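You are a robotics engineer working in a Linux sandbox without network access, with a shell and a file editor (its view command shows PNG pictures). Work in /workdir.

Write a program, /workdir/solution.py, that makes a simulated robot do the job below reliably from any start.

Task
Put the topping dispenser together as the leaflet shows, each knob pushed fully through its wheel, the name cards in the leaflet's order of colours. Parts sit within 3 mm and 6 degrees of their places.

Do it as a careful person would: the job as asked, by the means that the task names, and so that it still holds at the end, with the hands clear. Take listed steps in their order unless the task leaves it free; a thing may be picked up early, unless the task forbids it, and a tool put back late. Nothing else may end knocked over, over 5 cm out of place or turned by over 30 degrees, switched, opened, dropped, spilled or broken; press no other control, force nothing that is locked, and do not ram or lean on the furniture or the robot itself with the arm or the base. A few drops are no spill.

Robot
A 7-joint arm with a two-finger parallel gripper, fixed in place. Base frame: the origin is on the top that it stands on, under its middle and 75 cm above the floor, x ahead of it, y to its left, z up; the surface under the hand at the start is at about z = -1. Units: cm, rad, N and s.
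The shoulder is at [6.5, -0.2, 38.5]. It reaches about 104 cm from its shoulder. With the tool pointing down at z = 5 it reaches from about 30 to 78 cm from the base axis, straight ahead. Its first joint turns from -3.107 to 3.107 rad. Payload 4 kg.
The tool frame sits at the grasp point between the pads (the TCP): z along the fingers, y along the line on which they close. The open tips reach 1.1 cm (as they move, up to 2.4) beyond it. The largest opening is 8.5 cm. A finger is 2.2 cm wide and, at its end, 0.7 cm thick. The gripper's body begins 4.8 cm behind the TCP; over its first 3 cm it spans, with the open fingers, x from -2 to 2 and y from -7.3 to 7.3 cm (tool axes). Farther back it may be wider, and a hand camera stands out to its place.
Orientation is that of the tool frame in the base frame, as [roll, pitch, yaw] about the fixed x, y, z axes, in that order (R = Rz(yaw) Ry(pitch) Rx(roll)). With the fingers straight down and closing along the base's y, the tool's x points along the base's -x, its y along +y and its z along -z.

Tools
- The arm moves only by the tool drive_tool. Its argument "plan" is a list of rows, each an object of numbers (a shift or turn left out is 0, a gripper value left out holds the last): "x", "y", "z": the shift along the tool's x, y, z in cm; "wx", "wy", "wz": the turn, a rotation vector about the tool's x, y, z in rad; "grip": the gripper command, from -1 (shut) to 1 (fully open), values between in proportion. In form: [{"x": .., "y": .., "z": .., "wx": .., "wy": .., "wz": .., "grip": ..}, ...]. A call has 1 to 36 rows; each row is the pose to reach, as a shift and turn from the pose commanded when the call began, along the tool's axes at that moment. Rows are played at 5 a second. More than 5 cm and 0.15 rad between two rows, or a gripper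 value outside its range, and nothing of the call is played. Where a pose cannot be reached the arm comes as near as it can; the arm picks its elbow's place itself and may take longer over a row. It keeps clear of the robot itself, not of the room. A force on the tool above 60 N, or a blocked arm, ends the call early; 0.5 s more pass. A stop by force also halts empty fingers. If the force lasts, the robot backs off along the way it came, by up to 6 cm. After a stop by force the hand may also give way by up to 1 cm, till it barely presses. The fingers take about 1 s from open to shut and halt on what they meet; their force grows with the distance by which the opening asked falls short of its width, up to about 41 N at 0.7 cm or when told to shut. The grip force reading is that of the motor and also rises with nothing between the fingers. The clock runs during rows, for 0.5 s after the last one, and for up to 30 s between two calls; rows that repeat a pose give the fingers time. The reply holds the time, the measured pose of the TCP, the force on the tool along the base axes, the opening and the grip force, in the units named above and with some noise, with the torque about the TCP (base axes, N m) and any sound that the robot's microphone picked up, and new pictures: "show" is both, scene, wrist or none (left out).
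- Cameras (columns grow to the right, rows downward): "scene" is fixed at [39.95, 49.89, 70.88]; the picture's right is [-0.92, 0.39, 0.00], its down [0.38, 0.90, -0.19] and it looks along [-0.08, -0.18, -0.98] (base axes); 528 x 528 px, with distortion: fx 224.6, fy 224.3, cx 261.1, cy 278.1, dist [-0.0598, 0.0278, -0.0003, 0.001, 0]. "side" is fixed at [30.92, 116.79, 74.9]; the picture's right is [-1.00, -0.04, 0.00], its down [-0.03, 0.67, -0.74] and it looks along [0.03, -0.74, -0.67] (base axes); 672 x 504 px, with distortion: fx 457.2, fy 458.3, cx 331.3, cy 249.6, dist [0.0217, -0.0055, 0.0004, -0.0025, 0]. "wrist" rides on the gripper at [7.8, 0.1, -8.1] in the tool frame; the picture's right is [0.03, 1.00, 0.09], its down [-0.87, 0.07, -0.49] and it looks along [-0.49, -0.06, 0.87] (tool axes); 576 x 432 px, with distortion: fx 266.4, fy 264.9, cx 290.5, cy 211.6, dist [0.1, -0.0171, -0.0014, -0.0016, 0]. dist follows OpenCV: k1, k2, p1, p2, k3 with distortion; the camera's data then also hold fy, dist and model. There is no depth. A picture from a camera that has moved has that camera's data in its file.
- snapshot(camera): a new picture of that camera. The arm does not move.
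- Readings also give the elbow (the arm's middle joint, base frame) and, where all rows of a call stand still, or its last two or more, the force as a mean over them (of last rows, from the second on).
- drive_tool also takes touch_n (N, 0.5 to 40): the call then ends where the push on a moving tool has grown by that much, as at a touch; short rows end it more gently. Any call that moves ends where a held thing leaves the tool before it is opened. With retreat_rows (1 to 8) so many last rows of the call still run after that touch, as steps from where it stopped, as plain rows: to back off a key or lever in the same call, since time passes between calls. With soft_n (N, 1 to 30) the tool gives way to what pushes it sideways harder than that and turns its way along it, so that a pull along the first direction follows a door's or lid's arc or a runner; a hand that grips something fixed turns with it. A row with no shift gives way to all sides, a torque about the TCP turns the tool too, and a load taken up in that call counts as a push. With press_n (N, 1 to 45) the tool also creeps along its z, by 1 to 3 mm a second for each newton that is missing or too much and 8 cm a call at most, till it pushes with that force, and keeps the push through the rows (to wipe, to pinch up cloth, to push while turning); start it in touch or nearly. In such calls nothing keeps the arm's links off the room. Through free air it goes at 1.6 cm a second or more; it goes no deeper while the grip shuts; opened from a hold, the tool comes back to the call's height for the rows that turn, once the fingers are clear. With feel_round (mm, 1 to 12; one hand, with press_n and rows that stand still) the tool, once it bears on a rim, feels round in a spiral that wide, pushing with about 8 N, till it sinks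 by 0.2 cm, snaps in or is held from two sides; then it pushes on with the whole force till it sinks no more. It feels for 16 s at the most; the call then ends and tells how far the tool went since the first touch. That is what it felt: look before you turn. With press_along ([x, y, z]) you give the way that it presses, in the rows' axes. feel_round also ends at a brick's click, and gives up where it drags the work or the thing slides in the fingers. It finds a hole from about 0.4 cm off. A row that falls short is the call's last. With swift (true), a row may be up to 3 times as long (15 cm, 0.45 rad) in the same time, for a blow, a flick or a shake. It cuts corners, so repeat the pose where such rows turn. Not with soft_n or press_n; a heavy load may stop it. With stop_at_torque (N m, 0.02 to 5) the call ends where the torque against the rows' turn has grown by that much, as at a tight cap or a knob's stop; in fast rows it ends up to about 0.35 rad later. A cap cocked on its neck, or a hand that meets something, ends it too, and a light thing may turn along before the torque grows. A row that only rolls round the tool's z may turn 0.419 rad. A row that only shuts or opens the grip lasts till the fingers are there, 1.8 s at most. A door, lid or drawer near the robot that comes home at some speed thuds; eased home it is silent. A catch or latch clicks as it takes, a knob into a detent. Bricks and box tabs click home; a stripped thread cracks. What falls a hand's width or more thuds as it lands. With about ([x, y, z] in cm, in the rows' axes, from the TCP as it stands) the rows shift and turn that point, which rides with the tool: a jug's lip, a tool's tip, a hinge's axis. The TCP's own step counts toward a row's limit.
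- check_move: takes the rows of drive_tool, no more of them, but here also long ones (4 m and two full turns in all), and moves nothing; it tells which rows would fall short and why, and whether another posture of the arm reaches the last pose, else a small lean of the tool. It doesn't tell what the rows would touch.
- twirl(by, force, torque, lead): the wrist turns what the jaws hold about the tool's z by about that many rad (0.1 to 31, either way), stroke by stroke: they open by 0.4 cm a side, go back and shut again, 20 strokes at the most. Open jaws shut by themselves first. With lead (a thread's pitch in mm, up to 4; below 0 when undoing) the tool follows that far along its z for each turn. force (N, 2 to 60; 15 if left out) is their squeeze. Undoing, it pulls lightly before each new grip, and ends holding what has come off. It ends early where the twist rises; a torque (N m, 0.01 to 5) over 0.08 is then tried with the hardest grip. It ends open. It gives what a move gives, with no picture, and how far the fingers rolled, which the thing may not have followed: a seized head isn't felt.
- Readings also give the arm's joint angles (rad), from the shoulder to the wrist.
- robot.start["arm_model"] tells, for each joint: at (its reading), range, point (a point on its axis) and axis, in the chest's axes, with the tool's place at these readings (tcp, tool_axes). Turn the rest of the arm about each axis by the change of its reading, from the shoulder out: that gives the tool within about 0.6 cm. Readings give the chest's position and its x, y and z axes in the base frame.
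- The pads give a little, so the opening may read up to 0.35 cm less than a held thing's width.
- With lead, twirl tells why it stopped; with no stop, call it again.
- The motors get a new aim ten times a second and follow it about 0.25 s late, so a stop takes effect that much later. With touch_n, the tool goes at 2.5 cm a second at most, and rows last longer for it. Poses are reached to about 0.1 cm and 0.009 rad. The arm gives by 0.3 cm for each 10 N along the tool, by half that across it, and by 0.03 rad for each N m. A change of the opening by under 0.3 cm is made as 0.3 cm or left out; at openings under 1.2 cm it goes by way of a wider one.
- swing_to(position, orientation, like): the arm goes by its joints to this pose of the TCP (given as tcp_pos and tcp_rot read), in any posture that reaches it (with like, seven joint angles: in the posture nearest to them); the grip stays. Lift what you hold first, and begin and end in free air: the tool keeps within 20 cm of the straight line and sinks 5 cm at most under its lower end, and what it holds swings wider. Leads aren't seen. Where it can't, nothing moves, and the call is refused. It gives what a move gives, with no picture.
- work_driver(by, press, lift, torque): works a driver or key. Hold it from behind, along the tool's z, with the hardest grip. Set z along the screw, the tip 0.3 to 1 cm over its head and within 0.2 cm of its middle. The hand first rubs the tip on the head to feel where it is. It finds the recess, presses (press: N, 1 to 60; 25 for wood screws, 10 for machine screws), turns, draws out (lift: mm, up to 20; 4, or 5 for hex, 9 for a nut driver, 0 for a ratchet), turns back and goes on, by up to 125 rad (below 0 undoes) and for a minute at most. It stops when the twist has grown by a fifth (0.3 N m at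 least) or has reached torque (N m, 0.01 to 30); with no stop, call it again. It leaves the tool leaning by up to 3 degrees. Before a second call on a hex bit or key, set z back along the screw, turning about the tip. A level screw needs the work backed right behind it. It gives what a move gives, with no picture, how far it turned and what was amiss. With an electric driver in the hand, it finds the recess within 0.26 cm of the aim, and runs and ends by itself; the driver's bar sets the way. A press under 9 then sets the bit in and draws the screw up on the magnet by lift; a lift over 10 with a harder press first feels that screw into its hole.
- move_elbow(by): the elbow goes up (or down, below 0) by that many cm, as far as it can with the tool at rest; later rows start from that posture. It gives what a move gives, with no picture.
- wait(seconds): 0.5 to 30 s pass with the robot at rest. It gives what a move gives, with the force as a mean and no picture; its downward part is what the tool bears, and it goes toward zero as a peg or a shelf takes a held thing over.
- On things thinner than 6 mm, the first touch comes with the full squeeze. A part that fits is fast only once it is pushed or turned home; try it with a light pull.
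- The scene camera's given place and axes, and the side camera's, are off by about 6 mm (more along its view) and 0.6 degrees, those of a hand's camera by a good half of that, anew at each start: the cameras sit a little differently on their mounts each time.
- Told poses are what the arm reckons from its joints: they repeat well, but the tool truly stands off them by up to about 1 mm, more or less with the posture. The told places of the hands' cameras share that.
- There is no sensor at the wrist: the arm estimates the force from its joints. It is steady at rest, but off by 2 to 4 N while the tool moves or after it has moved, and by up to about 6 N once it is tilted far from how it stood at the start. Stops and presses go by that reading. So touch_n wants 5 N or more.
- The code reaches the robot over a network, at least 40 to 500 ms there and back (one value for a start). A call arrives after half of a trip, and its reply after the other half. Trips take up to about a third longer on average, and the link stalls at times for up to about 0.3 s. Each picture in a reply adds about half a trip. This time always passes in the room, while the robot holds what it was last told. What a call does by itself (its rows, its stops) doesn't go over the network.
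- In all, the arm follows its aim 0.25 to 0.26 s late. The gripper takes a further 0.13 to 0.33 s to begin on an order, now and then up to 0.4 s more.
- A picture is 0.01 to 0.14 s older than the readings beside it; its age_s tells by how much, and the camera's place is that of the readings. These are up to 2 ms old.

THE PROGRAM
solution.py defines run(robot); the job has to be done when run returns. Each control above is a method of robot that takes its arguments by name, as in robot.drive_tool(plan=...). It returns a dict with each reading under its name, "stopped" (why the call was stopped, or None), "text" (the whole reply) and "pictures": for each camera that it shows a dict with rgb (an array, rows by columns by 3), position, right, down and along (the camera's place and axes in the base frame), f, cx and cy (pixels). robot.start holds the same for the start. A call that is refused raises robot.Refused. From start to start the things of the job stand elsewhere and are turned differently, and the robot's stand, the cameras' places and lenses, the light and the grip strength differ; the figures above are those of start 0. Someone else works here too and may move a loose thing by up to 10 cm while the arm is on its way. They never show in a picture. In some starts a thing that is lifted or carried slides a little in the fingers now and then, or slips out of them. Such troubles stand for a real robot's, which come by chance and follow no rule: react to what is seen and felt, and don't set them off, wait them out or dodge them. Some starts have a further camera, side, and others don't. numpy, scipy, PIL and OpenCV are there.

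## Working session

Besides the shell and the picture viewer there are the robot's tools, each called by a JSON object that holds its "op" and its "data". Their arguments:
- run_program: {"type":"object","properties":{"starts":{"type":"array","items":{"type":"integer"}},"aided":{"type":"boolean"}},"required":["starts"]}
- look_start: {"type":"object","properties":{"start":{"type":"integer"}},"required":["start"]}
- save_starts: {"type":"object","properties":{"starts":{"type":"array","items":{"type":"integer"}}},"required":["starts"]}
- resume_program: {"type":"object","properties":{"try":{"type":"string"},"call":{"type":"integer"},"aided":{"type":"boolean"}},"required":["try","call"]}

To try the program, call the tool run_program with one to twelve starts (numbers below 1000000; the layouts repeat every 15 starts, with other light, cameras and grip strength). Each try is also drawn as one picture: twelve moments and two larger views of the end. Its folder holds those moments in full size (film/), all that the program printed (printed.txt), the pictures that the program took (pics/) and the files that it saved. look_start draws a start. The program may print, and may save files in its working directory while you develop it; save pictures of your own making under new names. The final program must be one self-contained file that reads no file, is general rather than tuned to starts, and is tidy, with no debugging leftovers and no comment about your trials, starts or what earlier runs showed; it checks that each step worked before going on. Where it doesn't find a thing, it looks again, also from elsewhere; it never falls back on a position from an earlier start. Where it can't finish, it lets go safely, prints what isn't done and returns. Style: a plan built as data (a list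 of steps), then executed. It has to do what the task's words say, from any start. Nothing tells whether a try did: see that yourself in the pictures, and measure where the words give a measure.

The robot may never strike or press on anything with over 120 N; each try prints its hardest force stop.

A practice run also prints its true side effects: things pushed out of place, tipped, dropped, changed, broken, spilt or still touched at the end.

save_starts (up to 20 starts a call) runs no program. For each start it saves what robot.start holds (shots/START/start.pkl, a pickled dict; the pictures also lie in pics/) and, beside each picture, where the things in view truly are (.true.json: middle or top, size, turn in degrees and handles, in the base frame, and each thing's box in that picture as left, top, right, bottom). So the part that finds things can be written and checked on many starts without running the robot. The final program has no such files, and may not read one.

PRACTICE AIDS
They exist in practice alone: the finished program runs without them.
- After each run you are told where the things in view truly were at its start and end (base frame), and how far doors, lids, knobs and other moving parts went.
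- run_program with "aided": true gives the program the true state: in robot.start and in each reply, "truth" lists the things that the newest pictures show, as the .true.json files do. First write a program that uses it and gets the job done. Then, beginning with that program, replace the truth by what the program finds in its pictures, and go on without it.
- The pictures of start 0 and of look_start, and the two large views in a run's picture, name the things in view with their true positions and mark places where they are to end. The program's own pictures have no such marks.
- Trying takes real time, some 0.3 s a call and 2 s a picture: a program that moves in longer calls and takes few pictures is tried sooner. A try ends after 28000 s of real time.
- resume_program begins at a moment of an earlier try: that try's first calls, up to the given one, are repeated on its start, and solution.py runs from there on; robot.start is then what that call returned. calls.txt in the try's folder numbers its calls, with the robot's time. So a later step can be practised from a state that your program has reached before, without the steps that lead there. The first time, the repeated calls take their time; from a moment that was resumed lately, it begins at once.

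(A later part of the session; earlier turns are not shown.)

```bash
cd /workdir; cat src/h_hand.py src/i_survey.py
```

```text
# ----------------------------------------------------------------------------------------------
# The hand: where it may go, and what its camera sees
# ----------------------------------------------------------------------------------------------

SIGHT = rotation(-15 * DEG * Y) @ Z  # between the fingertips and the top of the picture, in the tool frame
LEANS = [np.eye(4)] + [turn(rotation(Z * way * DEG) @ X, lean * DEG)
                       for lean in (15, 30, 45) for way in range(0, 360, 45)]
ATTITUDES = both(turns(Z, 16), [POINTING_DOWN @ lean for lean in LEANS])


def within_reach(pose):
    """The pose, drawn in or pushed out as far as the arm needs."""
    out = pose[:3, 3] - WRIST_TO_TCP * pose[:3, 2] - SHOULDER
    radius = math.hypot(*out[:2])
    least, most = (math.sqrt(max(stretch ** 2 - out[2] ** 2, 16.0 ** 2)) for stretch in (27.0, 72.0))
    return moved(pose, out * (1, 1, 0) * (clamp(radius, least, most) / radius - 1))


class Hand:
    ROOMY = 1.5

    def __init__(self, robot, bench):
        self.arm, self.bench, self.camera = Arm(robot), bench, Camera()
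        self.mount = inverse(self.arm.pose) @ told_pose(robot.start["pictures"]["wrist"])
        self.held = None

    def gap(self, pose, room):
        """The room round the hand and what it holds."""
        gap = room.hand_gap(pose, self.arm.opening)
        return gap if self.held is None else room.gap(pose @ self.held.pose, self.held.kind.hull, gap)

    def lowest(self, pose):
        """The height of the lowest point of the hand and what it holds."""
        corners = [hand_shape(round(self.arm.opening, 1)).corners]
        if self.held is not None:
            corners.append(apply(self.held.pose, self.held.kind.hull.corners))
        return apply(pose, np.vstack(corners))[:, 2].min()

    def open_ways(self, pose, offsets, room):
        """The poses at some offsets that a straight way leads to, the roomy ways first."""
        for need in np.unique(np.minimum(self.gap(pose, room), (self.ROOMY, 0.4)))[::-1] - 0.2:
            for end in (within_reach(moved(pose, offset)) for offset in offsets):
                if strain(joints_for(end)) < math.inf and all(self.gap(between, room) > need
                                                              for between in steps_between(pose, end, 2)):
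                    yield end

    def exits(self, pose, height, room, count):
        """Up to count poses at a height that are reached upwards, backwards, or slanting."""
        if pose[2, 3] > height - 1:
            return [pose]
        ways = np.vstack([Z, 0.3 * Z - pose[:3, 2], np.c_[polygon(0.45, 8), np.ones(8)]])
        return list(itertools.islice(self.open_ways(pose, ways / ways[:, 2:] * (height - pose[2, 3]), room), count))

    def crossing(self, start, joints, goal):
        """Poses on the way to a goal. The joints move evenly, but what is held goes in a straight line if it can."""
        arc = [pose for pose, _ in sweep(start, joints, goal)]
        points = np.linspace(start[:3, 3], goal[:3, 3], len(arc) + 1)[1:]
        line = [within_reach(frame(point, pose[:3, :3])) for point, pose in zip(points, arc)]
        postures = [joints_for(pose) for pose in line]
        smooth = max(map(strain, postures)) < math.inf and np.abs(np.diff([joints, *postures], axis=0)).max() < 1.5
        return (line if self.held and smooth else arc)[:-1] + [goal]

    def corners(self, start, goal, room):
        """The lowest clear way between two poses that leads up, across and down: its first corner and its crossing."""
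        now = self.arm.joints
        for height in (0, 8, 13, 18, 24, 30, 36, 44):
            for up, down in itertools.product(*(self.exits(pose, height, room, 1 + 2 * (height > 40)) for pose in (start, goal))):
                across = self.crossing(up, now if up is start else now + wrapped(joints_for(up) - now), down)
                short = len(across) < 3
                need = min([self.ROOMY] + [self.gap(pose, room) for pose in (start, goal) if short]) - 0.2
                if (short or min(map(self.lowest, across)) > self.bench.clutter_height(across) + 0.7) and \
                        all(self.gap(pose, room) > need for pose in across):
                    return up, across
        return None

    def route(self, goal):
        """The next corner and the crossing of a clear way to a pose. Under an overhang it leads aside first."""
        room = self.bench.room()
        corners = self.corners(self.arm.pose, goal, room)
        if corners:
            return corners
        for aside in self.open_ways(self.arm.pose, np.c_[polygon(4.5, 8), np.zeros(8)], room):
            if self.corners(aside, goal, room):
                return aside, None
        raise Trouble("there is no clear way for the hand")

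    def go(self, goal, before_descent=None):
        arm = self.arm
        up, across = self.route(goal)
        while up is not arm.pose and arm.follow([up]):
            up, across = self.route(goal)
        arrived = up is arm.pose and arm.cross(across)
        if arrived and across[-1] is not goal:
            if before_descent:
                before_descent()
            high = [pose for pose in steps_between(across[-1], goal, 1) if self.lowest(pose) > self.bench.table + 13]
            arrived = arm.follow(high[-1:], 3) and arm.follow([goal], 3, 1, touch_n=15)
        if not arrived:
            raise Trouble(f"the arm didn't get there ({arm.stopped or 'out of reach'})")

    def look(self):
        picture = self.arm.robot.snapshot(camera="wrist")["pictures"]["wrist"]
        riders = [Body(finger_shape(round(self.arm.opening, 1)), told_pose(picture) @ inverse(self.mount))]
        if self.held is not None:
            self.held.on = riders[0]
            riders.append(self.held)
        return View(picture, self.camera, riders)

    def look_at(self, target, distance, dislike):
        """Looks at a point from the free pose that is least disliked."""
        room, now, options = self.bench.room(), self.arm.joints, []
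        for attitude in ATTITUDES:
            pose = moved(attitude, target - attitude[:3, :3] @ (self.mount[:3, 3] + distance * SIGHT))
            joints = joints_for(pose)
            if strain(joints) < math.inf:
                options.append((dislike(pose) + 0.3 * strain(joints) + 0.1 * np.abs(joints - now).max(), pose))
        for _, pose in sorted(options, key=lambda option: option[0]):
            if self.gap(pose, room) > self.ROOMY:
                self.go(pose)
                return self.look()
        raise Trouble("the camera can't be brought into place")


def along(direction):
    """Dislikes poses by how far their line of sight is from a direction."""
    return lambda pose: np.linalg.norm(pose[:3, :3] @ SIGHT - unit(np.array(direction, float)))


def unlike(earlier, direction=(0, 0, 0)):
    """Dislikes poses by how like they are to one of some earlier ones, and by how far they look off a direction."""
    def contrast(pose, other):
        change = pose - other
        return np.linalg.norm(change[2, :3]) + 0.5 * np.linalg.norm(change[:2, 0]) + np.linalg.norm(change[:2, 2])

    return lambda pose: 3 * along(direction)(pose) - min((contrast(pose, other) for other in earlier), default=0)

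# ----------------------------------------------------------------------------------------------
# Looking round for the things
# ----------------------------------------------------------------------------------------------

WORK_AREA = (-52, 60), (-42, 24)  # in the stand's frame
ON_TABLE, ON_TRAY = [TRAY, CATCHER, LID, CHUTE, WHEEL, HOPPER], [*CARDS.values(), KNOB]


def fallen(kind):
    """How a thing may lie that has been dropped or moved."""
    return dict(rests=kind.rests, slacks=[(0.05, 0), (0.4, 25 / kind.shape.radius)])


class Survey:
    def __init__(self, hand):
        self.hand, self.bench, self.views = hand, hand.bench, []
        self.doubts = []  # leads that a close look didn't bear out

    def take_stock(self):
        bench = self.bench
        bench.headroom = 29.0
        self.find_stand()
        self.overlook(33, 42, -Z)
        self.calibrate()
        if not self.insist(lambda: self.search([LEAFLET], lambda _: squares(bench.stand.pose, (-30, 66), (-6, 44), 14))):
            raise Trouble("the leaflet wasn't found")
        bench.headroom = 13.0
        self.circle_stand()
        self.calibrate()
        self.insist(lambda: self.search(ON_TABLE, self.anywhere))
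        bench.headroom = 0.0
        for tray in bench.of(TRAY):
            for direction in ((0, 0.6, -1), (0, -0.4, -1)):
                self.glance(tray.middle, 26, along(tray.pose[:3, :3] @ direction))
        for kind in ON_TRAY:
            for region in self.on_tray(kind):
                bench.search(kind, self.views, region, kind.count, 0.66)
        self.map_table()
        self.look_everywhere()

    def map_table(self):
        """Finds where the table is bare, but for the things of the job: there it shows even and in its tint."""
        bench = self.bench
        points = bench.tiles(*(np.array(WORK_AREA) + (-8, 8)), 2)
        seen, bare = np.zeros((2, len(points)))
        for view in self.views:
            sight, pixels = points - view.pose[:3, 3], view.project(points)
            open_to_view = view.shows(pixels) & (unit(sight)[:, 2] < -0.6)
            for offset in np.c_[polygon(1.2, 4), np.zeros(4)]:
                open_to_view &= view.expect(points + offset, bench.parts + view.riders)[1] == NOTHING
            seen += open_to_view
            bare += open_to_view & (sample(view.table_mask, pixels[None])[0] > 0)
        own = np.min([part.kind.hull.distance(apply(inverse(part.place), points)) for part in bench.parts
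                      if part.kind not in (ROBOT, LEAFLET)], 0) < 3
        free = own | (bare > 0.45 * seen)
        bench.spots, bench.foreign = points[free], points[~free]

    def look_again(self, spot):
        """Looks round a spot, and searches for whatever is missing or no longer where it was."""
        def near(kind):
            return self.on_tray(kind) + [squares(frame(spot), 12, 12, 14 if kind.shape.radius > 10 else 6, **fallen(kind))]

        bench, spot = self.bench, np.array([*spot[:2], self.bench.table])
        self.views, self.doubts = [], []
        bench.headroom = 13.0
        for direction in ((0, 0, -1), (0.5, 0.3, -1), (-0.5, 0.3, -1), (0, -0.5, -1)):
            self.glance(spot, 34, along(bench.stand.pose[:3, :3] @ direction))
        for part in [part for part in bench.parts if part.kind in ON_TABLE + ON_TRAY and part.on is None]:
            others = [other for other in bench.parts if other is not part and other.kind is not TRAY]
            views = [view for view in self.views if view.share_seen(part.corners, others) > 0.9]
            if len(views) > 1 and bench.settle(part, views, 0.02) < bench.SURE:
                bench.parts.remove(part)
        self.check_stand()
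        self.track_down(near)
        bench.headroom = 0.0

    def look_everywhere(self):
        """Searches the whole table for what is missing. In the end a doubtful find is better than none."""
        self.bench.headroom = 13.0
        self.insist(lambda: self.track_down(lambda kind: self.on_tray(kind) + [self.anywhere(kind, **fallen(kind))]))
        for merit, part in ranked(self.doubts):
            if merit > 0.5 and self.bench.missing(part.kind) and not self.bench.overlaps(part):
                self.accept(part)
        self.bench.headroom = 0.0

    def check_stand(self):
        """Follows the stand, with all that is on it, if it has been moved."""
        bench, stand, before, everything = self.bench, self.bench.stand, self.bench.stand.pose, self.bench.parts
        views = [view for view in self.views if view.share_seen(stand.corners) > 0.6]
        if len(views) > 1 and bench.settle(stand, views, 0.01) < bench.SURE:
            bench.parts = [part for part in everything if stand not in (part, part.on)]
            found = bench.search(STAND, views, squares(before, 0, 0, 14, slacks=[(0.01, 0)]))
            stand.pose, bench.parts = found[0].pose if found else before, everything

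    def glance(self, target, distance, dislike):
        with contextlib.suppress(Trouble):
            self.views.append(self.hand.look_at(target, distance, dislike))

    def overlook(self, spacing, distance, direction):
        for spot in self.bench.tiles(*WORK_AREA, spacing):
            self.glance(spot, distance, along(self.bench.stand.pose[:3, :3] @ direction))

    def circle_stand(self):
        poses = []
        for bay in (0, 1, 1, 0, -1, -1):
            self.glance(apply(self.bench.stand.pose, (bay * 7, -2, 7)), 24, unlike(poses))
            poses.append(self.hand.arm.pose)

    def find_stand(self):
        """Sweeps high over the table till the stand shows."""
        bench, side = self.bench, math.copysign(1, self.hand.arm.pose[1, 3])
        region = squares(shift(34), 14, 42, 14, slacks=[(0.8, 0)])
        for bearing in (25, 60, -25, 0, -60, 90, -90):
            facing = frame(SHOULDER * (1, 1, 0)) @ turn(Z, side * bearing * DEG)
            self.hand.go(facing @ shift(46, 0, 40) @ turn(Z, side * 90 * DEG) @ turn(Y, -15 * DEG) @ POINTING_DOWN)
            self.views.append(self.hand.look())
            for stand in bench.search(STAND, self.views[-1:], region):
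                self.glance(stand.middle, 42, along(-Z))
                if bench.settle(stand, self.views[-1:], 0.8, STAND.lookalikes) > 0.6:
                    bench.stand = stand
                    return bench.level()
                bench.parts.remove(stand)
        raise Trouble("the stand wasn't found")

    def calibrate(self):
        """Finds the camera's error of mounting and the table's height from all views of the stand."""
        bench = self.bench
        beliefs = [Belief(bench.stand, 1.5, (0.02, 0.02, 3)), Belief(self.hand.camera, (0.3, 0.3, 0.6), 0.4)]
        for reaches in ((16, 12, 8, 5), (8, 4, 2.5, 2)):
            agreement = fit([(view, bench.stand) for view in self.views], beliefs, bench.parts, reaches)
        if agreement < bench.SURE:
            raise Trouble("the stand can't be made out")
        bench.level()

    def anywhere(self, kind, **how):
        return squares(self.bench.stand.pose, *WORK_AREA, 14 if kind.shape.radius > 10 else 7, **how)

    def on_tray(self, kind):
        y, z, slide = (-7, 2.25, 4.5) if kind is KNOB else (0, 0.45, 0.8)
        return [Region(apply(tray.pose, [(x, y, 0) for x in (-7.6, 0, 7.6)]), slide, [shift(z=z)], [tray])
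                for tray in self.bench.of(TRAY) if kind in ON_TRAY]

    def insist(self, search):
        """Takes more views from elsewhere till a search succeeds. False if it doesn't."""
        for direction in ((0.3, 0.4, -1), (-0.3, -0.3, -1)):
            if search():
                return True
            self.overlook(25, 36, direction)
        return search()

    def search(self, kinds, where):
        """Searches the views for things that lie as they usually do. True if none is missing then."""
        for kind in kinds:
            self.bench.search(kind, self.views, where(kind), self.bench.missing(kind))
        return not any(map(self.bench.missing, kinds))

    def track_down(self, where):
        """Follows up the likeliest places of the missing things. True if none is missing then."""
        bench = self.bench
        for kind in filter(bench.missing, ON_TABLE + ON_TRAY):
            enough = len(self.doubts) + 3
            for merit, part in bench.leads(kind, self.views, where(kind)):
                if not bench.missing(kind) or merit < 0.4 or len(self.doubts) == enough:
                    break
                if not bench.overlaps(part) and all(math.dist(part.middle, doubt.middle) > 3
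                                                    for _, doubt in self.doubts if doubt.kind is kind):
                    self.follow_up(merit, part)
        return not any(map(bench.missing, ON_TABLE + ON_TRAY))

    def follow_up(self, merit, part):
        """Takes a lead as found, after a close look from three sides unless it is beyond doubt."""
        kind, known = part.kind, len(self.views)
        if merit < 0.85:
            for direction in np.c_[polygon(0.6, 3), -np.ones(3)]:
                self.glance(part.middle, 28, along(direction))
            views = self.views[known:] + self.bench.best_views(self.views[:known], part.middle, 3, 2)
            regions = [region for region in self.on_tray(kind) if cdist([part.middle], region.spots).min() < 6]
            regions.append(Region(part.middle[None], 4, **fallen(kind)))
            merit, part = (views and self.bench.leads(kind, views, regions) or [(0, part)])[0]
        if merit > 0.62 and not self.bench.overlaps(part):
            self.accept(part)
        else:
            self.doubts.append((merit, part))

    def accept(self, part):
        """Takes note of a part that was found. A card that lies flat is turned so that its light name is up."""
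        def lightness(pose):
            face = 0.2 * np.sign(pose[2, 1]) * Y
            return sum(sample(view.rgb, view.project(apply(pose, CARD_NAME + face))).mean() for view in views)

        self.bench.parts.append(part)
        if part.kind in CARDS.values():
            views = self.bench.best_views(self.views, part.middle, 3, 3)
            part.pose = max(part.pose, part.pose @ shift(z=3.4) @ turn(Y, math.pi),
                            key=lightness if abs(part.pose[2, 2]) < 0.94 else lambda pose: pose[2, 2])

    def read_colours(self):
        """The cards' colours in the leaflet's picture from above, from left to right."""
        def colour_at(x, y, half_width):
            patch = np.stack([*np.meshgrid(np.linspace(-half_width, half_width, 25) + x, np.linspace(-0.15, 0.15, 5) + y),
                              np.zeros((5, 25))], -1)
            return np.median(sample(view.rgb, view.project(apply(leaflet.pose @ LEAFLET_PAGE, patch))).mean(0), 0) + 1

        leaflet, = self.bench.of(LEAFLET)
        for direction, distance in (((0, 0.6, -1), 22), ((0.3, 0.4, -1), 19), ((-0.3, 0.9, -1), 25), ((0, 0.2, -1), 30)):
            self.glance(apply(leaflet.pose @ LEAFLET_PAGE, LEAFLET_STRIPS[1]), distance,
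                        along(leaflet.pose[:3, :3] @ direction))
            view = self.views[-1]
            self.bench.settle(leaflet, [view] + self.bench.best_views(self.views[:-1], leaflet.middle, 15, 2))
            grey = np.median([colour_at(x, y, 0.6) for x, y, _ in np.array(LEAFLET_STRIPS[:2]) + 2.8 * X], 0)
            hues = [hue(np.log(colour_at(x, y, 1.2) / grey)) for x, y, _ in LEAFLET_STRIPS]
            for order in itertools.permutations(CARD_COLOURS):
                if all(seen @ unit(hue(np.log(CARD_COLOURS[name]))) > max(0.75 * np.linalg.norm(seen), 0.04)
                       for seen, name in zip(hues, order)):
                    return order
        raise Trouble("the leaflet's order of colours can't be read")
```

```bash
cd /workdir; cat src/j_choice.py src/l_run.py
```

```text
# ----------------------------------------------------------------------------------------------
# Choosing a part, a grasp and a way round to put it
# ----------------------------------------------------------------------------------------------

HOVER, LIFT, STANDOFF = 7.0, 2.5, 3.0
TO_FINGERTIPS = turn(Y, -33 * DEG)  # from the tool's z to the camera's line of sight to them


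@dataclass(eq=False)
class Target:
    pose: np.ndarray  # where a part is let go
    way_out: np.ndarray  # from there to where it is just free
    final: bool = True  # False on the table
    twist: float = 0.0

    def offset(self, standoff):
        return self.way_out + standoff * unit(self.way_out)

    def barred(self, kind, room):
        """Whether a part of a kind would run into something on its way in."""
        return any(room.gap(moved(self.pose, share * self.offset(STANDOFF)), kind.hull) < 0.1 for share in (0, 0.5, 1))

    def tools(self, grasp, share):
        """The tool's pose there; with a twist, the two at a share of it, just before a finger grazes the host."""
        if not self.twist:
            return [self.pose @ grasp]
        return [self.pose @ shift(y=-1) @ turn(Y, side * share * self.twist) @ grasp for side in (-1, 1)]

    def effort(self, grasp):
        """How awkward a grasp is there. Part of the twist will do, at a cost."""
        return min(cost + max(effort(tool, self.offset(STANDOFF)) for tool in self.tools(grasp, share))
                   for share, cost in ((1, 0), (0.55, 5))[:1 + bool(self.twist)])


@dataclass
class Transfer:
    part: Part
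    grasp: Grasp
    target: Target
    twin: np.ndarray
    cost: float

    def stations(self):
        """Where the hand takes the part and where it lets go: its pose, its way from there and its opening."""
        return [(self.part.place @ self.grasp.pose, LIFT * Z, self.grasp.opening)] + [
            (tool, self.target.offset(STANDOFF), release_opening(self.grasp.width))
            for tool in self.target.tools(self.twin @ self.grasp.pose, 0.55)]

    def meets(self, other):
        """Whether the hand or the part would run into another part."""
        room = Room([other], -math.inf)
        return self.target.barred(self.part.kind, room) or any(crowding(*at, room) == math.inf for at in self.stations())


def backed(tool, cm=HOVER):
    return tool @ shift(z=-cm)


def release_opening(width):
    return max(width + 0.7, 1.3)


def effort(tool, offset):
    """How awkward it is to be at a pose, to back off from it and to move from it by an offset."""
    if tilt(tool) > 62 * DEG:
        return math.inf
    grazing = max(tilt(tool @ TO_FINGERTIPS) - 50 * DEG, 0)
    return (3 * tilt(tool) ** 2 + 6 * grazing ** 2
            + max(strain(joints_for(pose)) for pose in (tool, backed(tool), moved(tool, offset))))


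def crowding(tool, offset, opening, room):
    """How near the hand comes to things meanwhile."""
    gap = 0.8
    for pose in (tool, *(backed(tool, cm) for cm in (1, 2.5, 4.5, HOVER)), moved(tool, offset / 2), moved(tool, offset)):
        gap = room.hand_gap(pose, opening, gap)
        if gap < 0.08:
            return math.inf
    return 2 * (0.8 - gap) ** 2


class Chooser:
    """Weighs the ways to move one of some like parts."""

    def __init__(self, bench, parts):
        self.bench, self.parts, self.kind = bench, parts, parts[0].kind
        self.rooms, self.crowdings = {part: bench.room(part) for part in parts}, {}
        self.takes = [(grasp, part, effort(part.place @ grasp.pose, LIFT * Z)) for grasp in self.kind.grasps
                      for part in parts]
        self.takes = [take for take in self.takes if take[2] < math.inf]

    def crowding(self, part, tool, offset, opening):
        key = part, (tool.round(3) + 0.0).tobytes(), opening
        if key not in self.crowdings:
            self.crowdings[key] = crowding(tool, offset, opening, self.rooms[part])
        return self.crowdings[key]

    def options(self, target):
        for grasp, takes in itertools.groupby(self.takes, key=lambda take: take[0]):
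            if grasp.cost < 0.5 or not target.final:
                puts = [(twin, target.effort(twin @ grasp.pose)) for twin in self.kind.twins]
                for (_, part, take), (twin, put) in itertools.product(takes, puts):
                    if put < math.inf:
                        turning = 0.5 * apart(part.place, target.pose @ twin)[1]
                        yield Transfer(part, grasp, target, twin, grasp.cost + take + put + turning)

    def transfer(self, target):
        """The easiest way to bring a part to a target in one grasp, or None."""
        bars = [part for part in self.bench.strays() if target.barred(self.kind, Room([part], -math.inf))]
        best, least = None, math.inf
        for option in sorted(self.options(target), key=lambda option: option.cost):
            if option.cost < least and all(bar is option.part for bar in bars):
                take, *puts = option.stations()
                option.cost += self.crowding(option.part, *take)
                if option.cost < least:
                    option.cost += (max(self.crowding(option.part, *put) for put in puts)
                                    + 0.03 * np.abs(joints_for(take[0]) - joints_for(puts[0][0])).max())
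                if option.cost < least:
                    best, least = option, option.cost
        return best

    def unblock(self, target):
        """A way to lay aside another part that is in the way of a transfer to a target, or None."""
        strays = self.bench.strays()
        wanted = Chooser(self.bench.without(strays), self.parts).transfer(target)
        for stray in strays if wanted else ():
            if stray is not wanted.part and wanted.meets(stray):
                transfer = Chooser(self.bench, [stray]).detour(lambda laid: not wanted.meets(laid), stray.kind.rests[:1])
                if transfer:
                    return transfer
        return None

    def detour(self, suits, rests):
        """A way to lay a part on the table so that it suits, or else on a face from which it can be turned so."""
        second_best = None
        for rest in rests:
            for stop in itertools.islice(table_places(self.bench, self.parts[0], rest), 80):
                transfer = self.transfer(stop)
                if transfer and suits(Part(self.kind, stop.pose)):
                    return transfer
                if rest is not rests[0]:
                    second_best = second_best or transfer
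        return second_best


def table_places(bench, part, attitude):
    """Free places on the table for a part in an attitude: near, handy and roomy ones first, and well spread."""
    def dislike(spot):
        return (0.3 * math.dist(spot, middle) + abs(math.hypot(*spot[:2]) - 52)
                - 3 * min(cdist([spot[:2]], taken).min(), 12))

    kind, middle = part.kind, part.middle
    parts = bench.parts + [Part(DOORSTEP, bench.stand.pose)]
    taken = np.vstack([bench.foreign] + [apply(part.place, part.kind.hull.skin) for part in parts])[:, :2]
    room, attitude, spots = Room(parts, -math.inf), lying(kind.shape, attitude)[0], sorted(bench.spots, key=dislike)
    attitude = moved(attitude, -apply(attitude, kind.shape.middle) * (1, 1, 0))
    while spots:
        for yaw in (0, 45, -45, 90, -90, 135, -135, 180):
            pose = frame(spots[0]) @ turn(Z, heading(bench.stand.pose) + yaw * DEG) @ attitude
            if room.gap(pose, kind.hull) > 1 and kind.hull.distance(apply(inverse(pose), bench.foreign)).min() > 3:
                yield Target(pose, 0.3 * Z, final=False)
        spots = [spot for spot in spots if math.dist(spot, spots[0]) > 7]

# ----------------------------------------------------------------------------------------------
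# The job
# ----------------------------------------------------------------------------------------------

TRIES = 12


def make_plan(colours, bays):
    """The leaflet's steps in its order; then the outer parts once more, to see that they still sit."""
    chutes, wheels, knobs, hoppers, lids = ([Step(kind, bay, STACK[:k]) for bay in bays(kind)]
                                            for k, kind in enumerate(STACK))
    catcher, cards = Step(CATCHER, 0), [Step(CARDS[colour], bay) for bay, colour in zip(BAYS, colours)]
    return [catcher, Step(LID), *chutes, *wheels, *knobs, Step(HOPPER), *hoppers, *lids, *cards, catcher, *lids]


class Job:
    def __init__(self, robot):
        self.bench = Bench()
        self.hand = Hand(robot, self.bench)
        self.survey, self.fitter = Survey(self.hand), Fitter(self.hand)

    def carry_out(self, step):
        """Works at a step till it is seen to be done. Returns None, or why it isn't."""
        if not all(self.bench.fitted(kind, step.bay) for kind in step.needs):
            return "an earlier part is missing"
        troubles = ["it doesn't sit in its place"]
        for _ in range(TRIES):
            try:
                self.empty_hand()
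                if self.fitter.advance(step):
                    return None
            except Trouble as trouble:
                troubles.append(str(trouble))
                self.recover(step, self.hand.arm.pose[:3, 3] if trouble.spot is None else trouble.spot)
                if troubles.count(str(trouble)) > (1 if self.bench.missing(step.kind) else 3):
                    break
        return troubles[-1]

    def empty_hand(self):
        if self.hand.arm.holding:
            self.fitter.put_aside()
        elif self.hand.held:
            self.hand.arm.set_opening(self.hand.arm.opening + 1.2)
        self.hand.held = None

    def recover(self, step, spot):
        """Frees the hand and sees how things stand where the trouble was."""
        for _ in range(2):
            with contextlib.suppress(Trouble):
                self.empty_hand()
                self.fitter.look_into(step, spot)
                self.survey.look_again(spot)
                return self.survey.look_everywhere()

    def finish(self):
        """Leaves the hand empty and high above everything."""
        with contextlib.suppress(Trouble):
            self.empty_hand()
            pose = self.hand.arm.pose
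            self.hand.go(within_reach(moved(pose, Z * max(36 - pose[2, 3], 0))))


def run(robot):
    job = Job(robot)
    try:
        job.survey.take_stock()
        plan = make_plan(job.survey.read_colours(), job.bench.far_bays_first)
    except Trouble as trouble:
        plan = []
        print(f"Nothing is done: {trouble}.")
    reasons = {step: job.carry_out(step) for step in plan}
    job.finish()
    for step, reason in reasons.items():
        if reason:
            print(f"Not done: {step}: {reason}.")
```

```bash
cd /workdir; cat src/f_kinds.py src/g_bench.py
```

```text
# ----------------------------------------------------------------------------------------------
# How each kind of thing lies, is taken and goes in
# ----------------------------------------------------------------------------------------------

@dataclass(eq=False)
class Grasp:
    pose: np.ndarray  # of the tool, in the thing's frame
    width: float  # on which the fingers close
    opening: float  # with which they come
    cost: float  # 0.5 or more for a grasp that serves only to lay the thing down another way


def pinches(contact, across, width, opening, depth, leans, copies=(np.eye(4),), cost=0.0):
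    """Grasps that close along across on a contact, which then lies depth behind the fingertips.

    The fingers point down, leaned about the line on which they close by each of the leans (degrees).
    """
    grasps = []
    for lean, side, copy in itertools.product(leans, (1, -1), copies):
        along = rotation(across * lean * DEG) @ -Z
        pose = frame(contact - (tip_reach(width) - depth) * along, np.c_[np.cross(side * across, along), side * across, along])
        grasps.append(Grasp(copy @ pose, width, opening, cost))
    return grasps


def pokes(contact, leans):
    """Tool poses at which the edge of the shut fingertips, leading along y, touches a contact."""
    edge = np.array([1.1, 0, tip_reach(0) - 0.45])
    return [frame(contact) @ turn(X, lean * DEG) @ turn(Z, math.pi / 2) @ POINTING_DOWN @ frame(-edge) @ side
            for lean in leans for side in turns(Z, 2)]


def lying(shape, *attitudes):
    """Each attitude, raised so that the shape rests on z = 0."""
    return [moved(attitude, -Z * apply(attitude, shape.corners)[:, 2].min()) for attitude in attitudes]


def both(first, second):
    return [a @ b for a in first for b in second]


@dataclass(eq=False)
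class Kind:
    name: str
    shape: Shape
    hull: Shape  # what others keep clear of
    yaws: range  # degrees at which a search tries it
    rests: list = field(default_factory=lambda: [np.eye(4)])  # how it can lie on the table; the usual way first
    sign: Shape = None  # what a search looks for, if not all of it
    lookalikes: list = field(default_factory=lambda: [np.eye(4)])  # turns that a search doesn't tell apart
    twins: list = field(default_factory=lambda: [np.eye(4)])  # turns that leave it as it is
    glances: int = 2  # in how many views a search tries each spot
    wobble: float = 0.3  # degrees by which it may lie off level
    margin: float = 0.4
    grasps: list = ()
    squeeze: float = 1.0  # cm by which the opening asked falls short of its width
    count: int = 3
    host: "Kind" = None
    seat: tuple = (0, 0, 0)  # its place in the host's frame
    way_in: tuple = (0, 0, 0)  # from where it is let go to where it is just free of the host
    short: tuple = (0, 0, 0)  # from its place to where it is let go; the rest is a push
    play: float = 0.1  # its room to each side as it goes in
    standoff: float = 0.5  # the least distance from the host at which it doesn't hide it
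    twist: float = 0.0  # by how much it is turned to and fro about its y axis as it goes in
    pushes: list = ()  # tool poses at which the shut fingers touch it for that push
    slack: float = math.inf  # how far it may slide out of the fingers and still be put in

    @property
    def outward(self):
        """The axis of its seat along which it comes out."""
        return unit(np.array(self.way_in, float)).round()


def nearest_twin(kind, pose, goal):
    return min(kind.twins, key=lambda twin: apart(pose @ twin, goal)[1])


def make_kinds():
    quarter, half = math.pi / 2, math.pi
    every_lean, some_leans, upright = range(-180, 180, 15), range(-45, 46, 15), np.eye(4)
    stand = Kind("stand", stand_shape(), Shape([box(17, 4.6, (0, STAND_TOP)), box(17, (-7.2, 0), (6.2, RAIL_TOP)),
                                                box(17, (-7.2, 0), (0, 0.4))]), range(0, 360, 8),
                 lookalikes=[shift(k * PITCH) for k in (0, -1, 1)], margin=0.15, count=1)
    tray = Kind("tray", tray_shape(), tray_shape(), range(0, 360, 10), margin=0.0,
                lookalikes=[upright, shift(y=-11.2) @ turn(Z, half)], count=1)
    leaflet = Kind("leaflet", leaflet_shape(), Shape([prism([(0, 0), (15, 26.3), (20, 26.3), (20, 0)], 0, 20.7)], 2),
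                   range(0, 360, 8), sign=leaflet_shape((0, 20.7), (0, 9.5)), glances=3, margin=1.0, count=1)

    catcher = Kind("crumb catcher", catcher_shape(), Shape([box(14.85, 5.6, (0, 1.6))]), range(0, 180, 6),
                   twins=turns(Z, 2), grasps=pinches(-5.45 * Y + 1.15 * Z, Y, 0.3, 2.4, 0.6, [0, -20, 20], turns(Z, 2)),
                   count=1, host=stand, seat=(0, -2.55, STAND_FLOOR), short=(0, -4.5, 0.2), way_in=(0, -5.7, 1.3),
                   pushes=pokes((0, -5.6, 0.7), [10, 17]), slack=0.5)

    shape = chute_shape()
    walls = mirrored([box((2.5, 2.8), 2.8, (SPIGOT, CHUTE_TOP))], X) + mirrored([box(2.5, (2, 2.8), (SPIGOT, 6.3)),
                                                                               box(2.5, (2.5, 2.8), (6.3, CHUTE_TOP))], Y)
    faces = both(turns(Z, 4), [shift(z=4.1) @ turn(Y, quarter)])
    chute = Kind("chute", shape, Shape(walls + [box(2.1, 1.6, (0, SPIGOT))]), range(0, 360, 15),
                 lying(shape, upright, turn(X, quarter), turn(Y, quarter), turn(X, half)),
                 lookalikes=turns(Z, 4)[:2], twins=turns(Z, 2),
                 grasps=pinches(4.5 * Z, X, 5.6, 7.2, 1.2, every_lean, turns(Z, 4)[:2])
                 + pinches(2.2 * Z, Y, 5.6, 6.6, 0.6, some_leans, faces, cost=0.5)
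                 + pinches(2.65 * Z, X, 5.0, 6.0, 0.45, [0], faces, cost=1.5)
                 + pinches(0.6 * Z, Y, 3.2, 4.4, 0.4, (150, 180, 210), cost=0.5)
                 + pinches(2.65 * X + 6 * Z, X, 0.3, 2.0, 0.8, [0], turns(Z, 2), cost=1.0),
                 host=stand, seat=(0, 0, STAND_TOP - SPIGOT), way_in=(0, 0, SPIGOT))

    shape = wheel_shape()
    wheel = Kind("wheel", shape, Shape([prism(polygon(2.3, 6), 1, 1.85), box(0.8, 2.4, 0.8)]), range(0, 180, 20),
                 lying(shape, upright, turn(X, quarter)), lookalikes=turns(Z, 12)[:6],
                 twins=both(turns(Z, 2), turns(Y, 6)),
                 grasps=pinches(1.95 * Z, X, 2.45, 4.0, 0.9, (-10, 0, 10), turns(Y, 6))
                 + pinches(1.95 * Z, X, 2.45, 4.0, 0.75, (-30, -20, 20, 30), turns(Y, 6))
                 + pinches(0 * Z, Y, 4.8, 6.4, 0.9, every_lean, cost=0.5)
                 + pinches(0 * Z, X, 4.6, 6.2, 0.9, every_lean, turns(Y, 3), cost=1.0),
                 host=chute, seat=(0, 0, AXLE_HEIGHT), way_in=(0, 0, 3.6))

    shape = knob_shape()
    knob = Kind("knob", shape, Shape([prism(polygon(1.7, 8), 1, (-4.35, -2.4)), box(0.5, (-2.4, KNOB_TIP), 0.5)]),
                range(0, 360, 12), lying(shape, turn(X, -11 * DEG), upright, turn(X, quarter)), twins=turns(Y, 6),
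                lookalikes=[shift(y=KNOB_HEAD) @ turn(Z, k * 14 * DEG) @ shift(y=-KNOB_HEAD) for k in range(-3, 4)],
                wobble=2.5, margin=0.2,
                grasps=pinches(KNOB_HEAD * Y + 1.3 * Z, Y, 1.95, 3.1, 0.5, [0], turns(Y, 36))
                + pinches(KNOB_HEAD * Y, X, 3.3, 4.9, 0.5, some_leans, turns(Y, 12), cost=1.0),
                host=chute, seat=(0, -2.8 - KNOB_SHOULDER, AXLE_HEIGHT), way_in=(0, -5.7, 0), twist=22 * DEG,
                slack=0.17)

    shape = hopper_shape()
    hopper = Kind("hopper", shape, Shape([box(3.25, 3.25, (0, 2)), box(4.3, 4.3, (2, HOPPER_TOP))]), range(0, 360, 15),
                  lying(shape, upright, turn(X, quarter), turn(X, half)), twins=turns(Z, 4), glances=3, margin=0.3,
                  grasps=pinches(-4.15 * Y + 10 * Z, Y, 0.3, 2.6, 1.5, range(-50, 51, 10), turns(Z, 4))
                  + pinches(0 * Z, X, 6.5, 8.0, 0.75, range(90, 271, 15), turns(Z, 4)[:2], cost=1.0),
                  host=chute, seat=(0, 0, CHUTE_TOP - COLLAR_DEPTH), way_in=(0, 0, COLLAR_DEPTH), standoff=3.0)

    shape = lid_shape()
    lid = Kind("lid", shape, Shape([box(4.4, 4.4, (0, 1.3)), box(1.2, 1.2, (1.3, 3.3))]), range(0, 360, 15),
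               lying(shape, upright, turn(X, half - 24 * DEG)), twins=turns(Z, 4),
               grasps=pinches(2.7 * Z, X, 2.4, 4.4, 0.85, range(-56, 57, 8), turns(Z, 36)[:18]),
               host=hopper, seat=(0, 0, HOPPER_TOP - LIP), way_in=(0, 0, LIP))

    cards, hull = {}, Shape([box(2.8, 0.2, (0, 1.5)), box(2.1, 0.2, (0, 3.4))], 0.2)
    for colour, rgb in CARD_COLOURS.items():
        shape = card_shape(rgb)
        cards[colour] = Kind(colour + " card", shape, hull, range(0, 360, 12),
                             lying(shape, turn(X, quarter), upright), twins=turns(Z, 2), margin=0.1,
                             grasps=pinches(2.75 * Z, X, 5.6, 6.4, 0.7, range(-60, 61, 5))
                             + pinches(1.2 * Z, X, 5.6, 6.6, -0.53, (-45, 45), cost=0.4)
                             + pinches(1.7 * Z, X, 5.6, 6.6, 0.08, (-90, 90), cost=0.5), squeeze=0.3, count=1,
                             host=stand, seat=(0, SLOT_Y, RAIL_TOP - 1.2), way_in=(0, 0, 1.2), play=0.07)
    return stand, tray, leaflet, catcher, chute, wheel, knob, hopper, lid, cards


STAND, TRAY, LEAFLET, CATCHER, CHUTE, WHEEL, KNOB, HOPPER, LID, CARDS = make_kinds()
STACK, BAYS = (CHUTE, WHEEL, KNOB, HOPPER, LID), (-1, 0, 1)
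BEFORE_STAND = Shape([box(17, (-14, -7), (0, 1))])
DOORSTEP = Kind("room to work in", BEFORE_STAND, BEFORE_STAND, range(0))
ROBOT_PIECES = [prism(polygon(11, 12), 2, (-2, 7)), box((-10, 12.5), (-12.5, 21.7), (7, 11)),
                prism(polygon(5.2, 8) + SHOULDER[:2], 2, (11, 33)), prism(polygon(3.5, 8) + (-4.5, 17.2), 2, (11, 90))]
ROBOT = Kind("robot", Shape([Piece(piece.corners, finish=VAGUE) for piece in ROBOT_PIECES]), Shape(ROBOT_PIECES, 2),
             range(0), margin=0.8)

# ----------------------------------------------------------------------------------------------
# What is known to be on the table
# ----------------------------------------------------------------------------------------------

class Part(Body):
    def __init__(self, kind, pose):
        super().__init__(kind.shape, pose)
        self.kind, self.bay = kind, None

    @property
    def middle(self):
        return apply(self.place, self.kind.hull.middle)

    @property
    def corners(self):
        return apply(self.place, self.kind.hull.corners)


class Room:
    """The hulls that the hand and what it holds have to keep clear of."""

    def __init__(self, parts, floor):
        self.floor, self.hulls = floor, [part.kind.hull for part in parts]
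        self.inverses = [inverse(part.place) for part in parts]
        self.margins = [part.kind.margin if part.on is None or part.kind in (HOPPER, LID) else 0.0 for part in parts]
        self.middles = np.array([apply(part.place, part.kind.hull.middle) for part in parts])
        self.radii = np.array([hull.radius for hull in self.hulls]) + self.margins
        self.tall = [k for k, part in enumerate(parts) if part.kind is not ROBOT and part.corners[:, 2].max() > 15]

    def gap(self, pose, shape, most=2.0):
        """The least room round a shape at a pose, up to most."""
        most = min((shape.corners @ pose[2, :3]).min() + pose[2, 3] - self.floor, most)
        for k in np.flatnonzero(shape.distance(apply(inverse(pose), self.middles)) - self.radii < most):
            most = self.hulls[k].gap(shape, self.inverses[k] @ pose, most + self.margins[k]) - self.margins[k]
        return most

    def hand_gap(self, pose, opening, most=2.0):
        """The least room round the hand and the forearm, up to most."""
        forearm = apply(forearm_pose(joints_for(pose)), np.outer(np.linspace(0, FOREARM, 9), Z))
        for k in self.tall:
            most = min(self.hulls[k].distance(apply(self.inverses[k], forearm)).min() - 6, most)
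        return self.gap(pose, hand_shape(round(opening, 1)), most)


@dataclass
class Region:
    """Where a search looks: in squares round some spots."""
    spots: np.ndarray
    slide: float  # half the side of a square
    rests: list = None  # how the thing lies there, if not as it usually does on the table
    ground: list = ()
    slacks: tuple = ((0.1, 0),)  # pairs of how far its height may be off and by how many degrees it may lean


def squares(pose, x, y, slide, **more):
    """The region that covers a stretch of the table, given in the frame of a pose."""
    ticks = 2 * slide * np.arange(-8, 9)
    spots = pose[:3, 3] + np.array(list(itertools.product(ticks, ticks, [0])))
    low, high = np.transpose([span(x), span(y)]) + [[-0.7 * slide], [0.7 * slide]]
    local = apply(inverse(pose), spots)[:, :2]
    return Region(spots[((local > low) & (local < high)).all(1)], slide, **more)


class Bench:
    """The things on the table, as the pictures have shown them."""

    SURE = 0.45

    def __init__(self):
        self.parts, self.stand, self.table = [Part(ROBOT, np.eye(4))], None, -1.0
        self.headroom = 0.0  # kept over the table for things that haven't been found yet
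        self.spots = np.zeros((0, 3))  # points of the table on which only things of the job have been seen
        self.foreign = np.zeros((0, 3))  # points that are taken by other things, off the table or unseen

    def add(self, part, bay=None):
        """Takes note of a part: loose, or fitted in a bay, with its frame turned as its seat's."""
        self.parts.append(part)
        if bay is not None:
            part.pose = part.pose @ nearest_twin(part.kind, part.place, self.seat(part.kind, bay))
            part.ride(self.stand)
            part.bay = bay

    def without(self, parts):
        other = copy.copy(self)
        other.parts = [part for part in self.parts if part not in parts]
        return other

    def built_up(self):
        """The bench as it will be when the lids are on."""
        later = self.without([part for part in self.parts if part.kind in STACK])
        for kind, bay in itertools.product(STACK, BAYS):
            later.add(Part(kind, later.seat(kind, bay)), bay)
        return later

    def of(self, kind):
        return [part for part in self.parts if part.kind is kind]

    def loose(self, kind):
        return [part for part in self.of(kind) if part.on is None]

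    def strays(self):
        """The loose parts that may be laid elsewhere on the table."""
        return [part for kind in (LID, CHUTE, WHEEL, HOPPER) for part in self.loose(kind)]

    def missing(self, kind):
        return kind.count - len(self.of(kind))

    def fitted(self, kind, bay):
        return next((part for part in self.of(kind) if part.bay == bay), None)

    def host(self, kind, bay):
        return self.stand if kind.host is STAND else self.fitted(kind.host, bay)

    def seat(self, kind, bay):
        """Where a part of a kind belongs in a bay."""
        return self.host(kind, bay).place @ shift(bay * PITCH if kind.host is STAND else 0) @ frame(kind.seat)

    def far_bays_first(self, kind):
        """The bays in the order in which no part of a kind has to be carried over one that is in already."""
        side = sum(apply(inverse(self.stand.pose), part.middle)[0] for part in self.loose(kind))
        return sorted(BAYS, key=lambda bay: bay * side)

    def off_seat(self, part):
        return difference(self.seat(part.kind, part.bay), part.place)

    def seated(self, part):
        off = self.off_seat(part)
        leaning = np.linalg.norm(off[3:] * (1, part.kind not in (WHEEL, KNOB), 1))
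        return off[:3] @ part.kind.outward < 0.24 and np.linalg.norm(off[:3]) < 0.35 and leaning < 4.5 * DEG

    def reseat(self, part, off=(0,) * 6):
        """Takes a fitted part to be off its seat by a shift and turn."""
        part.pose = inverse(self.stand.pose) @ nudged(self.seat(part.kind, part.bay), off)

    def snug(self, part):
        """Brings the pose of a part that sits in its place within the play that it has there."""
        play = np.r_[0.11, 0.11, 0.03, np.array([0.25, 0.25, 2]) * DEG]
        self.reseat(part, np.clip(self.off_seat(part), -play, play))

    def room(self, *leave_out):
        return Room([part for part in self.parts if part not in leave_out], self.table + self.headroom)

    def clutter_height(self, poses):
        """The top of the tallest loose part that someone may have moved under some tool poses."""
        way = np.array(poses)[:, :2, 3]
        return max([self.table + self.headroom] + [part.corners[:, 2].max() for part in self.parts if part.kind.host
                                                   and part.on is None and cdist(way, part.corners[:, :2]).min() < 16])

    def level(self):
        """Sets the stand level, and takes the table's height from it."""
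        self.stand.pose = frame(self.stand.pose[:3, 3]) @ turn(Z, heading(self.stand.pose))
        self.table = self.stand.pose[2, 3]

    def tiles(self, x, y, size):
        """The middles of squares that cover a stretch of the table, given in the stand's frame."""
        ticks = [np.linspace(low + size / 2, high - size / 2, math.ceil((high - low) / size)) for low, high in (x, y)]
        return apply(self.stand.pose, [(a, b, 0) for k, a in enumerate(ticks[0]) for b in ticks[1][::(-1) ** k]])

    def best_views(self, views, middle, radius, count):
        """The views that show a patch nearest, steepest and least hidden."""
        def badness(view):
            sight = view.pose[:3, 3] - middle
            return np.linalg.norm(sight) / min(unit(sight)[2], 0.9) ** 3 * (6 - 5 * view.share_seen(patch, screens))

        patch = middle + np.c_[np.vstack([polygon(radius, 10), polygon(radius / 2, 5)]), np.zeros(15)]
        screens = [part for part in self.parts if part.kind in (ROBOT, STAND, LEAFLET)]
        return sorted((view for view in views if view.shows(view.project(middle))), key=badness)[:count]

    def settle(self, part, views, height=0.1, lookalikes=(np.eye(4),), wobble=0.0):
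        """Fits a loose part to some views, starting from each of some turns. Returns how well it agrees."""
        def belief(cm, degrees):
            return Belief(part, (cm, cm, height), (wobble, wobble, degrees), frame(part.middle))

        wobble = max(wobble, part.kind.wobble)
        start, guesses, outcomes = part.pose, [], [(0.0, part.pose)]
        for lookalike in lookalikes:
            part.pose = start @ lookalike
            guesses.append((seek(views, belief(0.5, min(30 / part.shape.radius, 10)), self.parts), part.pose))
        for share, part.pose in ranked(guesses)[:2]:
            if share > 0.35:
                seek(views, belief(0.25, 15 / part.shape.radius), self.parts, 8)
                outcomes.append((fit([(view, part) for view in views], [belief(0.5, 5)], self.parts), part.pose))
        agreement, part.pose = ranked(outcomes)[0]
        return agreement

    def tumble(self, part, views):
        """Fits a loose part to some views in whatever attitude, near where it is. Returns how well it agrees."""
        middle, outcomes = part.kind.hull.middle, []
        guesses = [(0, frame(part.middle, axes) @ frame(-middle)) for axes in Rotation.random(200, 0).as_matrix()]
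        for keep, cm, degrees, reach in ((40, (0.4, 0.4, 0.8), 9, 20), (12, 0.4, 7, 14), (4, 0.3, 5, 14)):
            for k, (_, part.pose) in enumerate(guesses):
                guesses[k] = seek(views, Belief(part, cm, degrees, frame(part.middle)), self.parts, reach), part.pose
            guesses = ranked(guesses)[:keep]
        for _, part.pose in guesses:
            outcomes.append((self.settle(part, views, 0.3, part.kind.lookalikes, 3), part.pose))
        agreement, part.pose = ranked(outcomes)[0]
        return agreement

    def overlaps(self, part):
        return any(np.linalg.norm(other.middle - part.middle) < 2.2
                   or other.kind.hull.distance(apply(inverse(other.place), [part.middle]))[0] < 0
                   for other in self.parts if other is not part and other.kind is not TRAY)

    def matched(self, kind, views, region):
        """Parts of a kind that may lie in a region, the likeliest first, each after its likeness and agreement."""
        sign, slide, candidates, distinct = kind.sign or kind.shape, region.slide, [], []
        for spot, rest in itertools.product(region.spots, region.rests or kind.rests[:1]):
            body = Body(sign, moved(rest, (*(spot - apply(rest, sign.middle))[:2], self.table)))
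            for view in self.best_views(views, apply(body.pose, sign.middle), 0.7 * (slide + sign.radius), kind.glances):
                candidates += matches(view, body, distinct_yaws(kind, rest), slide, self.parts, region.ground)
        for likeness, pose in ranked(candidates):
            if len(distinct) < 100 and not self.overlaps(Part(kind, pose)) and \
                    all(cm > 0.7 or rad > 0.2 for cm, rad in (apart(pose, other) for _, other in distinct)):
                distinct.append((likeness, pose))
        for likeness, pose in distinct:
            nearest = self.best_views(views, apply(pose, sign.middle), sign.radius, 3) or views[:1]
            closer = matches(nearest[0], Body(sign, pose), np.arange(-1, 2) * kind.yaws.step * DEG, max(slide / 4, 1.5),
                             self.parts, region.ground)
            likeness, pose = ranked(closer or [(likeness, pose)])[0]
            for height, wobble in region.slacks:
                part = Part(kind, pose)
                agreement = self.settle(part, nearest, height, kind.lookalikes, wobble) - 0.06 * bool(wobble)
                yield likeness, agreement - 0.12 * (cdist([part.middle[:2]], self.foreign[:, :2]) < 1.5).any(), part

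    def search(self, kind, views, region, count=1, least=0.48):
        """Looks for things of a kind in a region, and adds up to count of them."""
        def add_better_than(need):
            for _, agreement, part in ranked(found):
                if len(added) < count and agreement > need and part not in added and not self.overlaps(part):
                    added.append(part)
                    self.parts.append(part)
            return added

        found, added = [], []
        for likeness, agreement, part in self.matched(kind, views, region) if count else ():
            found.append((agreement ** 2 * likeness, agreement, part))
            if len(found) >= 5 + 4 * count and len(add_better_than(max(least, 0.6))) == count:
                break
        return add_better_than(least)

    def leads(self, kind, views, regions):
        """Pairs of a merit and a part that may be a lost one: as it rests in some regions, or anyhow above them."""
        def nearest(point):
            return self.best_views(views, point, 3, 4)

        def cover(part):
            return sighting.cover(nearest(part.middle), part.pose[:3, :3], part.pose[:3, 3])

        def plausible(part, air):
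            return (len(nearest(part.middle)) > 1 and not self.overlaps(part)
                    and Room(self.parts, self.table).gap(part.pose, kind.hull, 3) < air)

        found = [(agreement, part) for region in regions for _, agreement, part
                 in itertools.islice(self.matched(kind, views, region), 10 + len(region.spots))]
        if kind.shape.radius > 10:
            return [(agreement + 0.08, part) for agreement, part in ranked(found)]
        sighting, middles = Sighting(kind.shape, views, self.parts), np.vstack([region.spots for region in regions])
        top = max(part.corners[:, 2].max() for part in self.parts if part.kind not in (ROBOT, LEAFLET))
        spots = sighting.spots((*middles.min(0)[:2] - 9, self.table), (*middles.max(0)[:2] + 9, top + 4))
        for spot in spots[(cdist(spots[:, :2], self.spots[:, :2]) < 5).any(1)][:4]:
            for pose in sighting.poses(nearest(spot), spot, self.table) if nearest(spot) else ():
                part = Part(kind, pose)
                found.append((self.settle(part, nearest(spot), 0.3, wobble=5) - 0.06, part))
        found = [lead for lead in ranked(found) if plausible(lead[1], 2.0)]
        if found and found[0][0] < 0.6:
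            part = Part(kind, max(found, key=lambda lead: 0.2 * lead[0] + cover(lead[1]))[1].pose)
            found.append((self.tumble(part, nearest(part.middle)) - 0.06, part))
        return ranked((agreement + min(cover(part), 0.3) / 2, part) for agreement, part in found if plausible(part, 0.8))


def distinct_yaws(kind, rest):
    """The kind's yaws, without those at which it would look as at an earlier one."""
    repeats = [rotation_vector((rest @ twin @ inverse(rest))[:3, :3]) for twin in kind.twins]
    period = min([abs(w[2]) for w in repeats if abs(w[2]) > 0.1 and math.hypot(*w[:2]) < 0.01] + [2 * math.pi])
    return [yaw * DEG for yaw in kind.yaws if yaw * DEG < period - 0.01]
```

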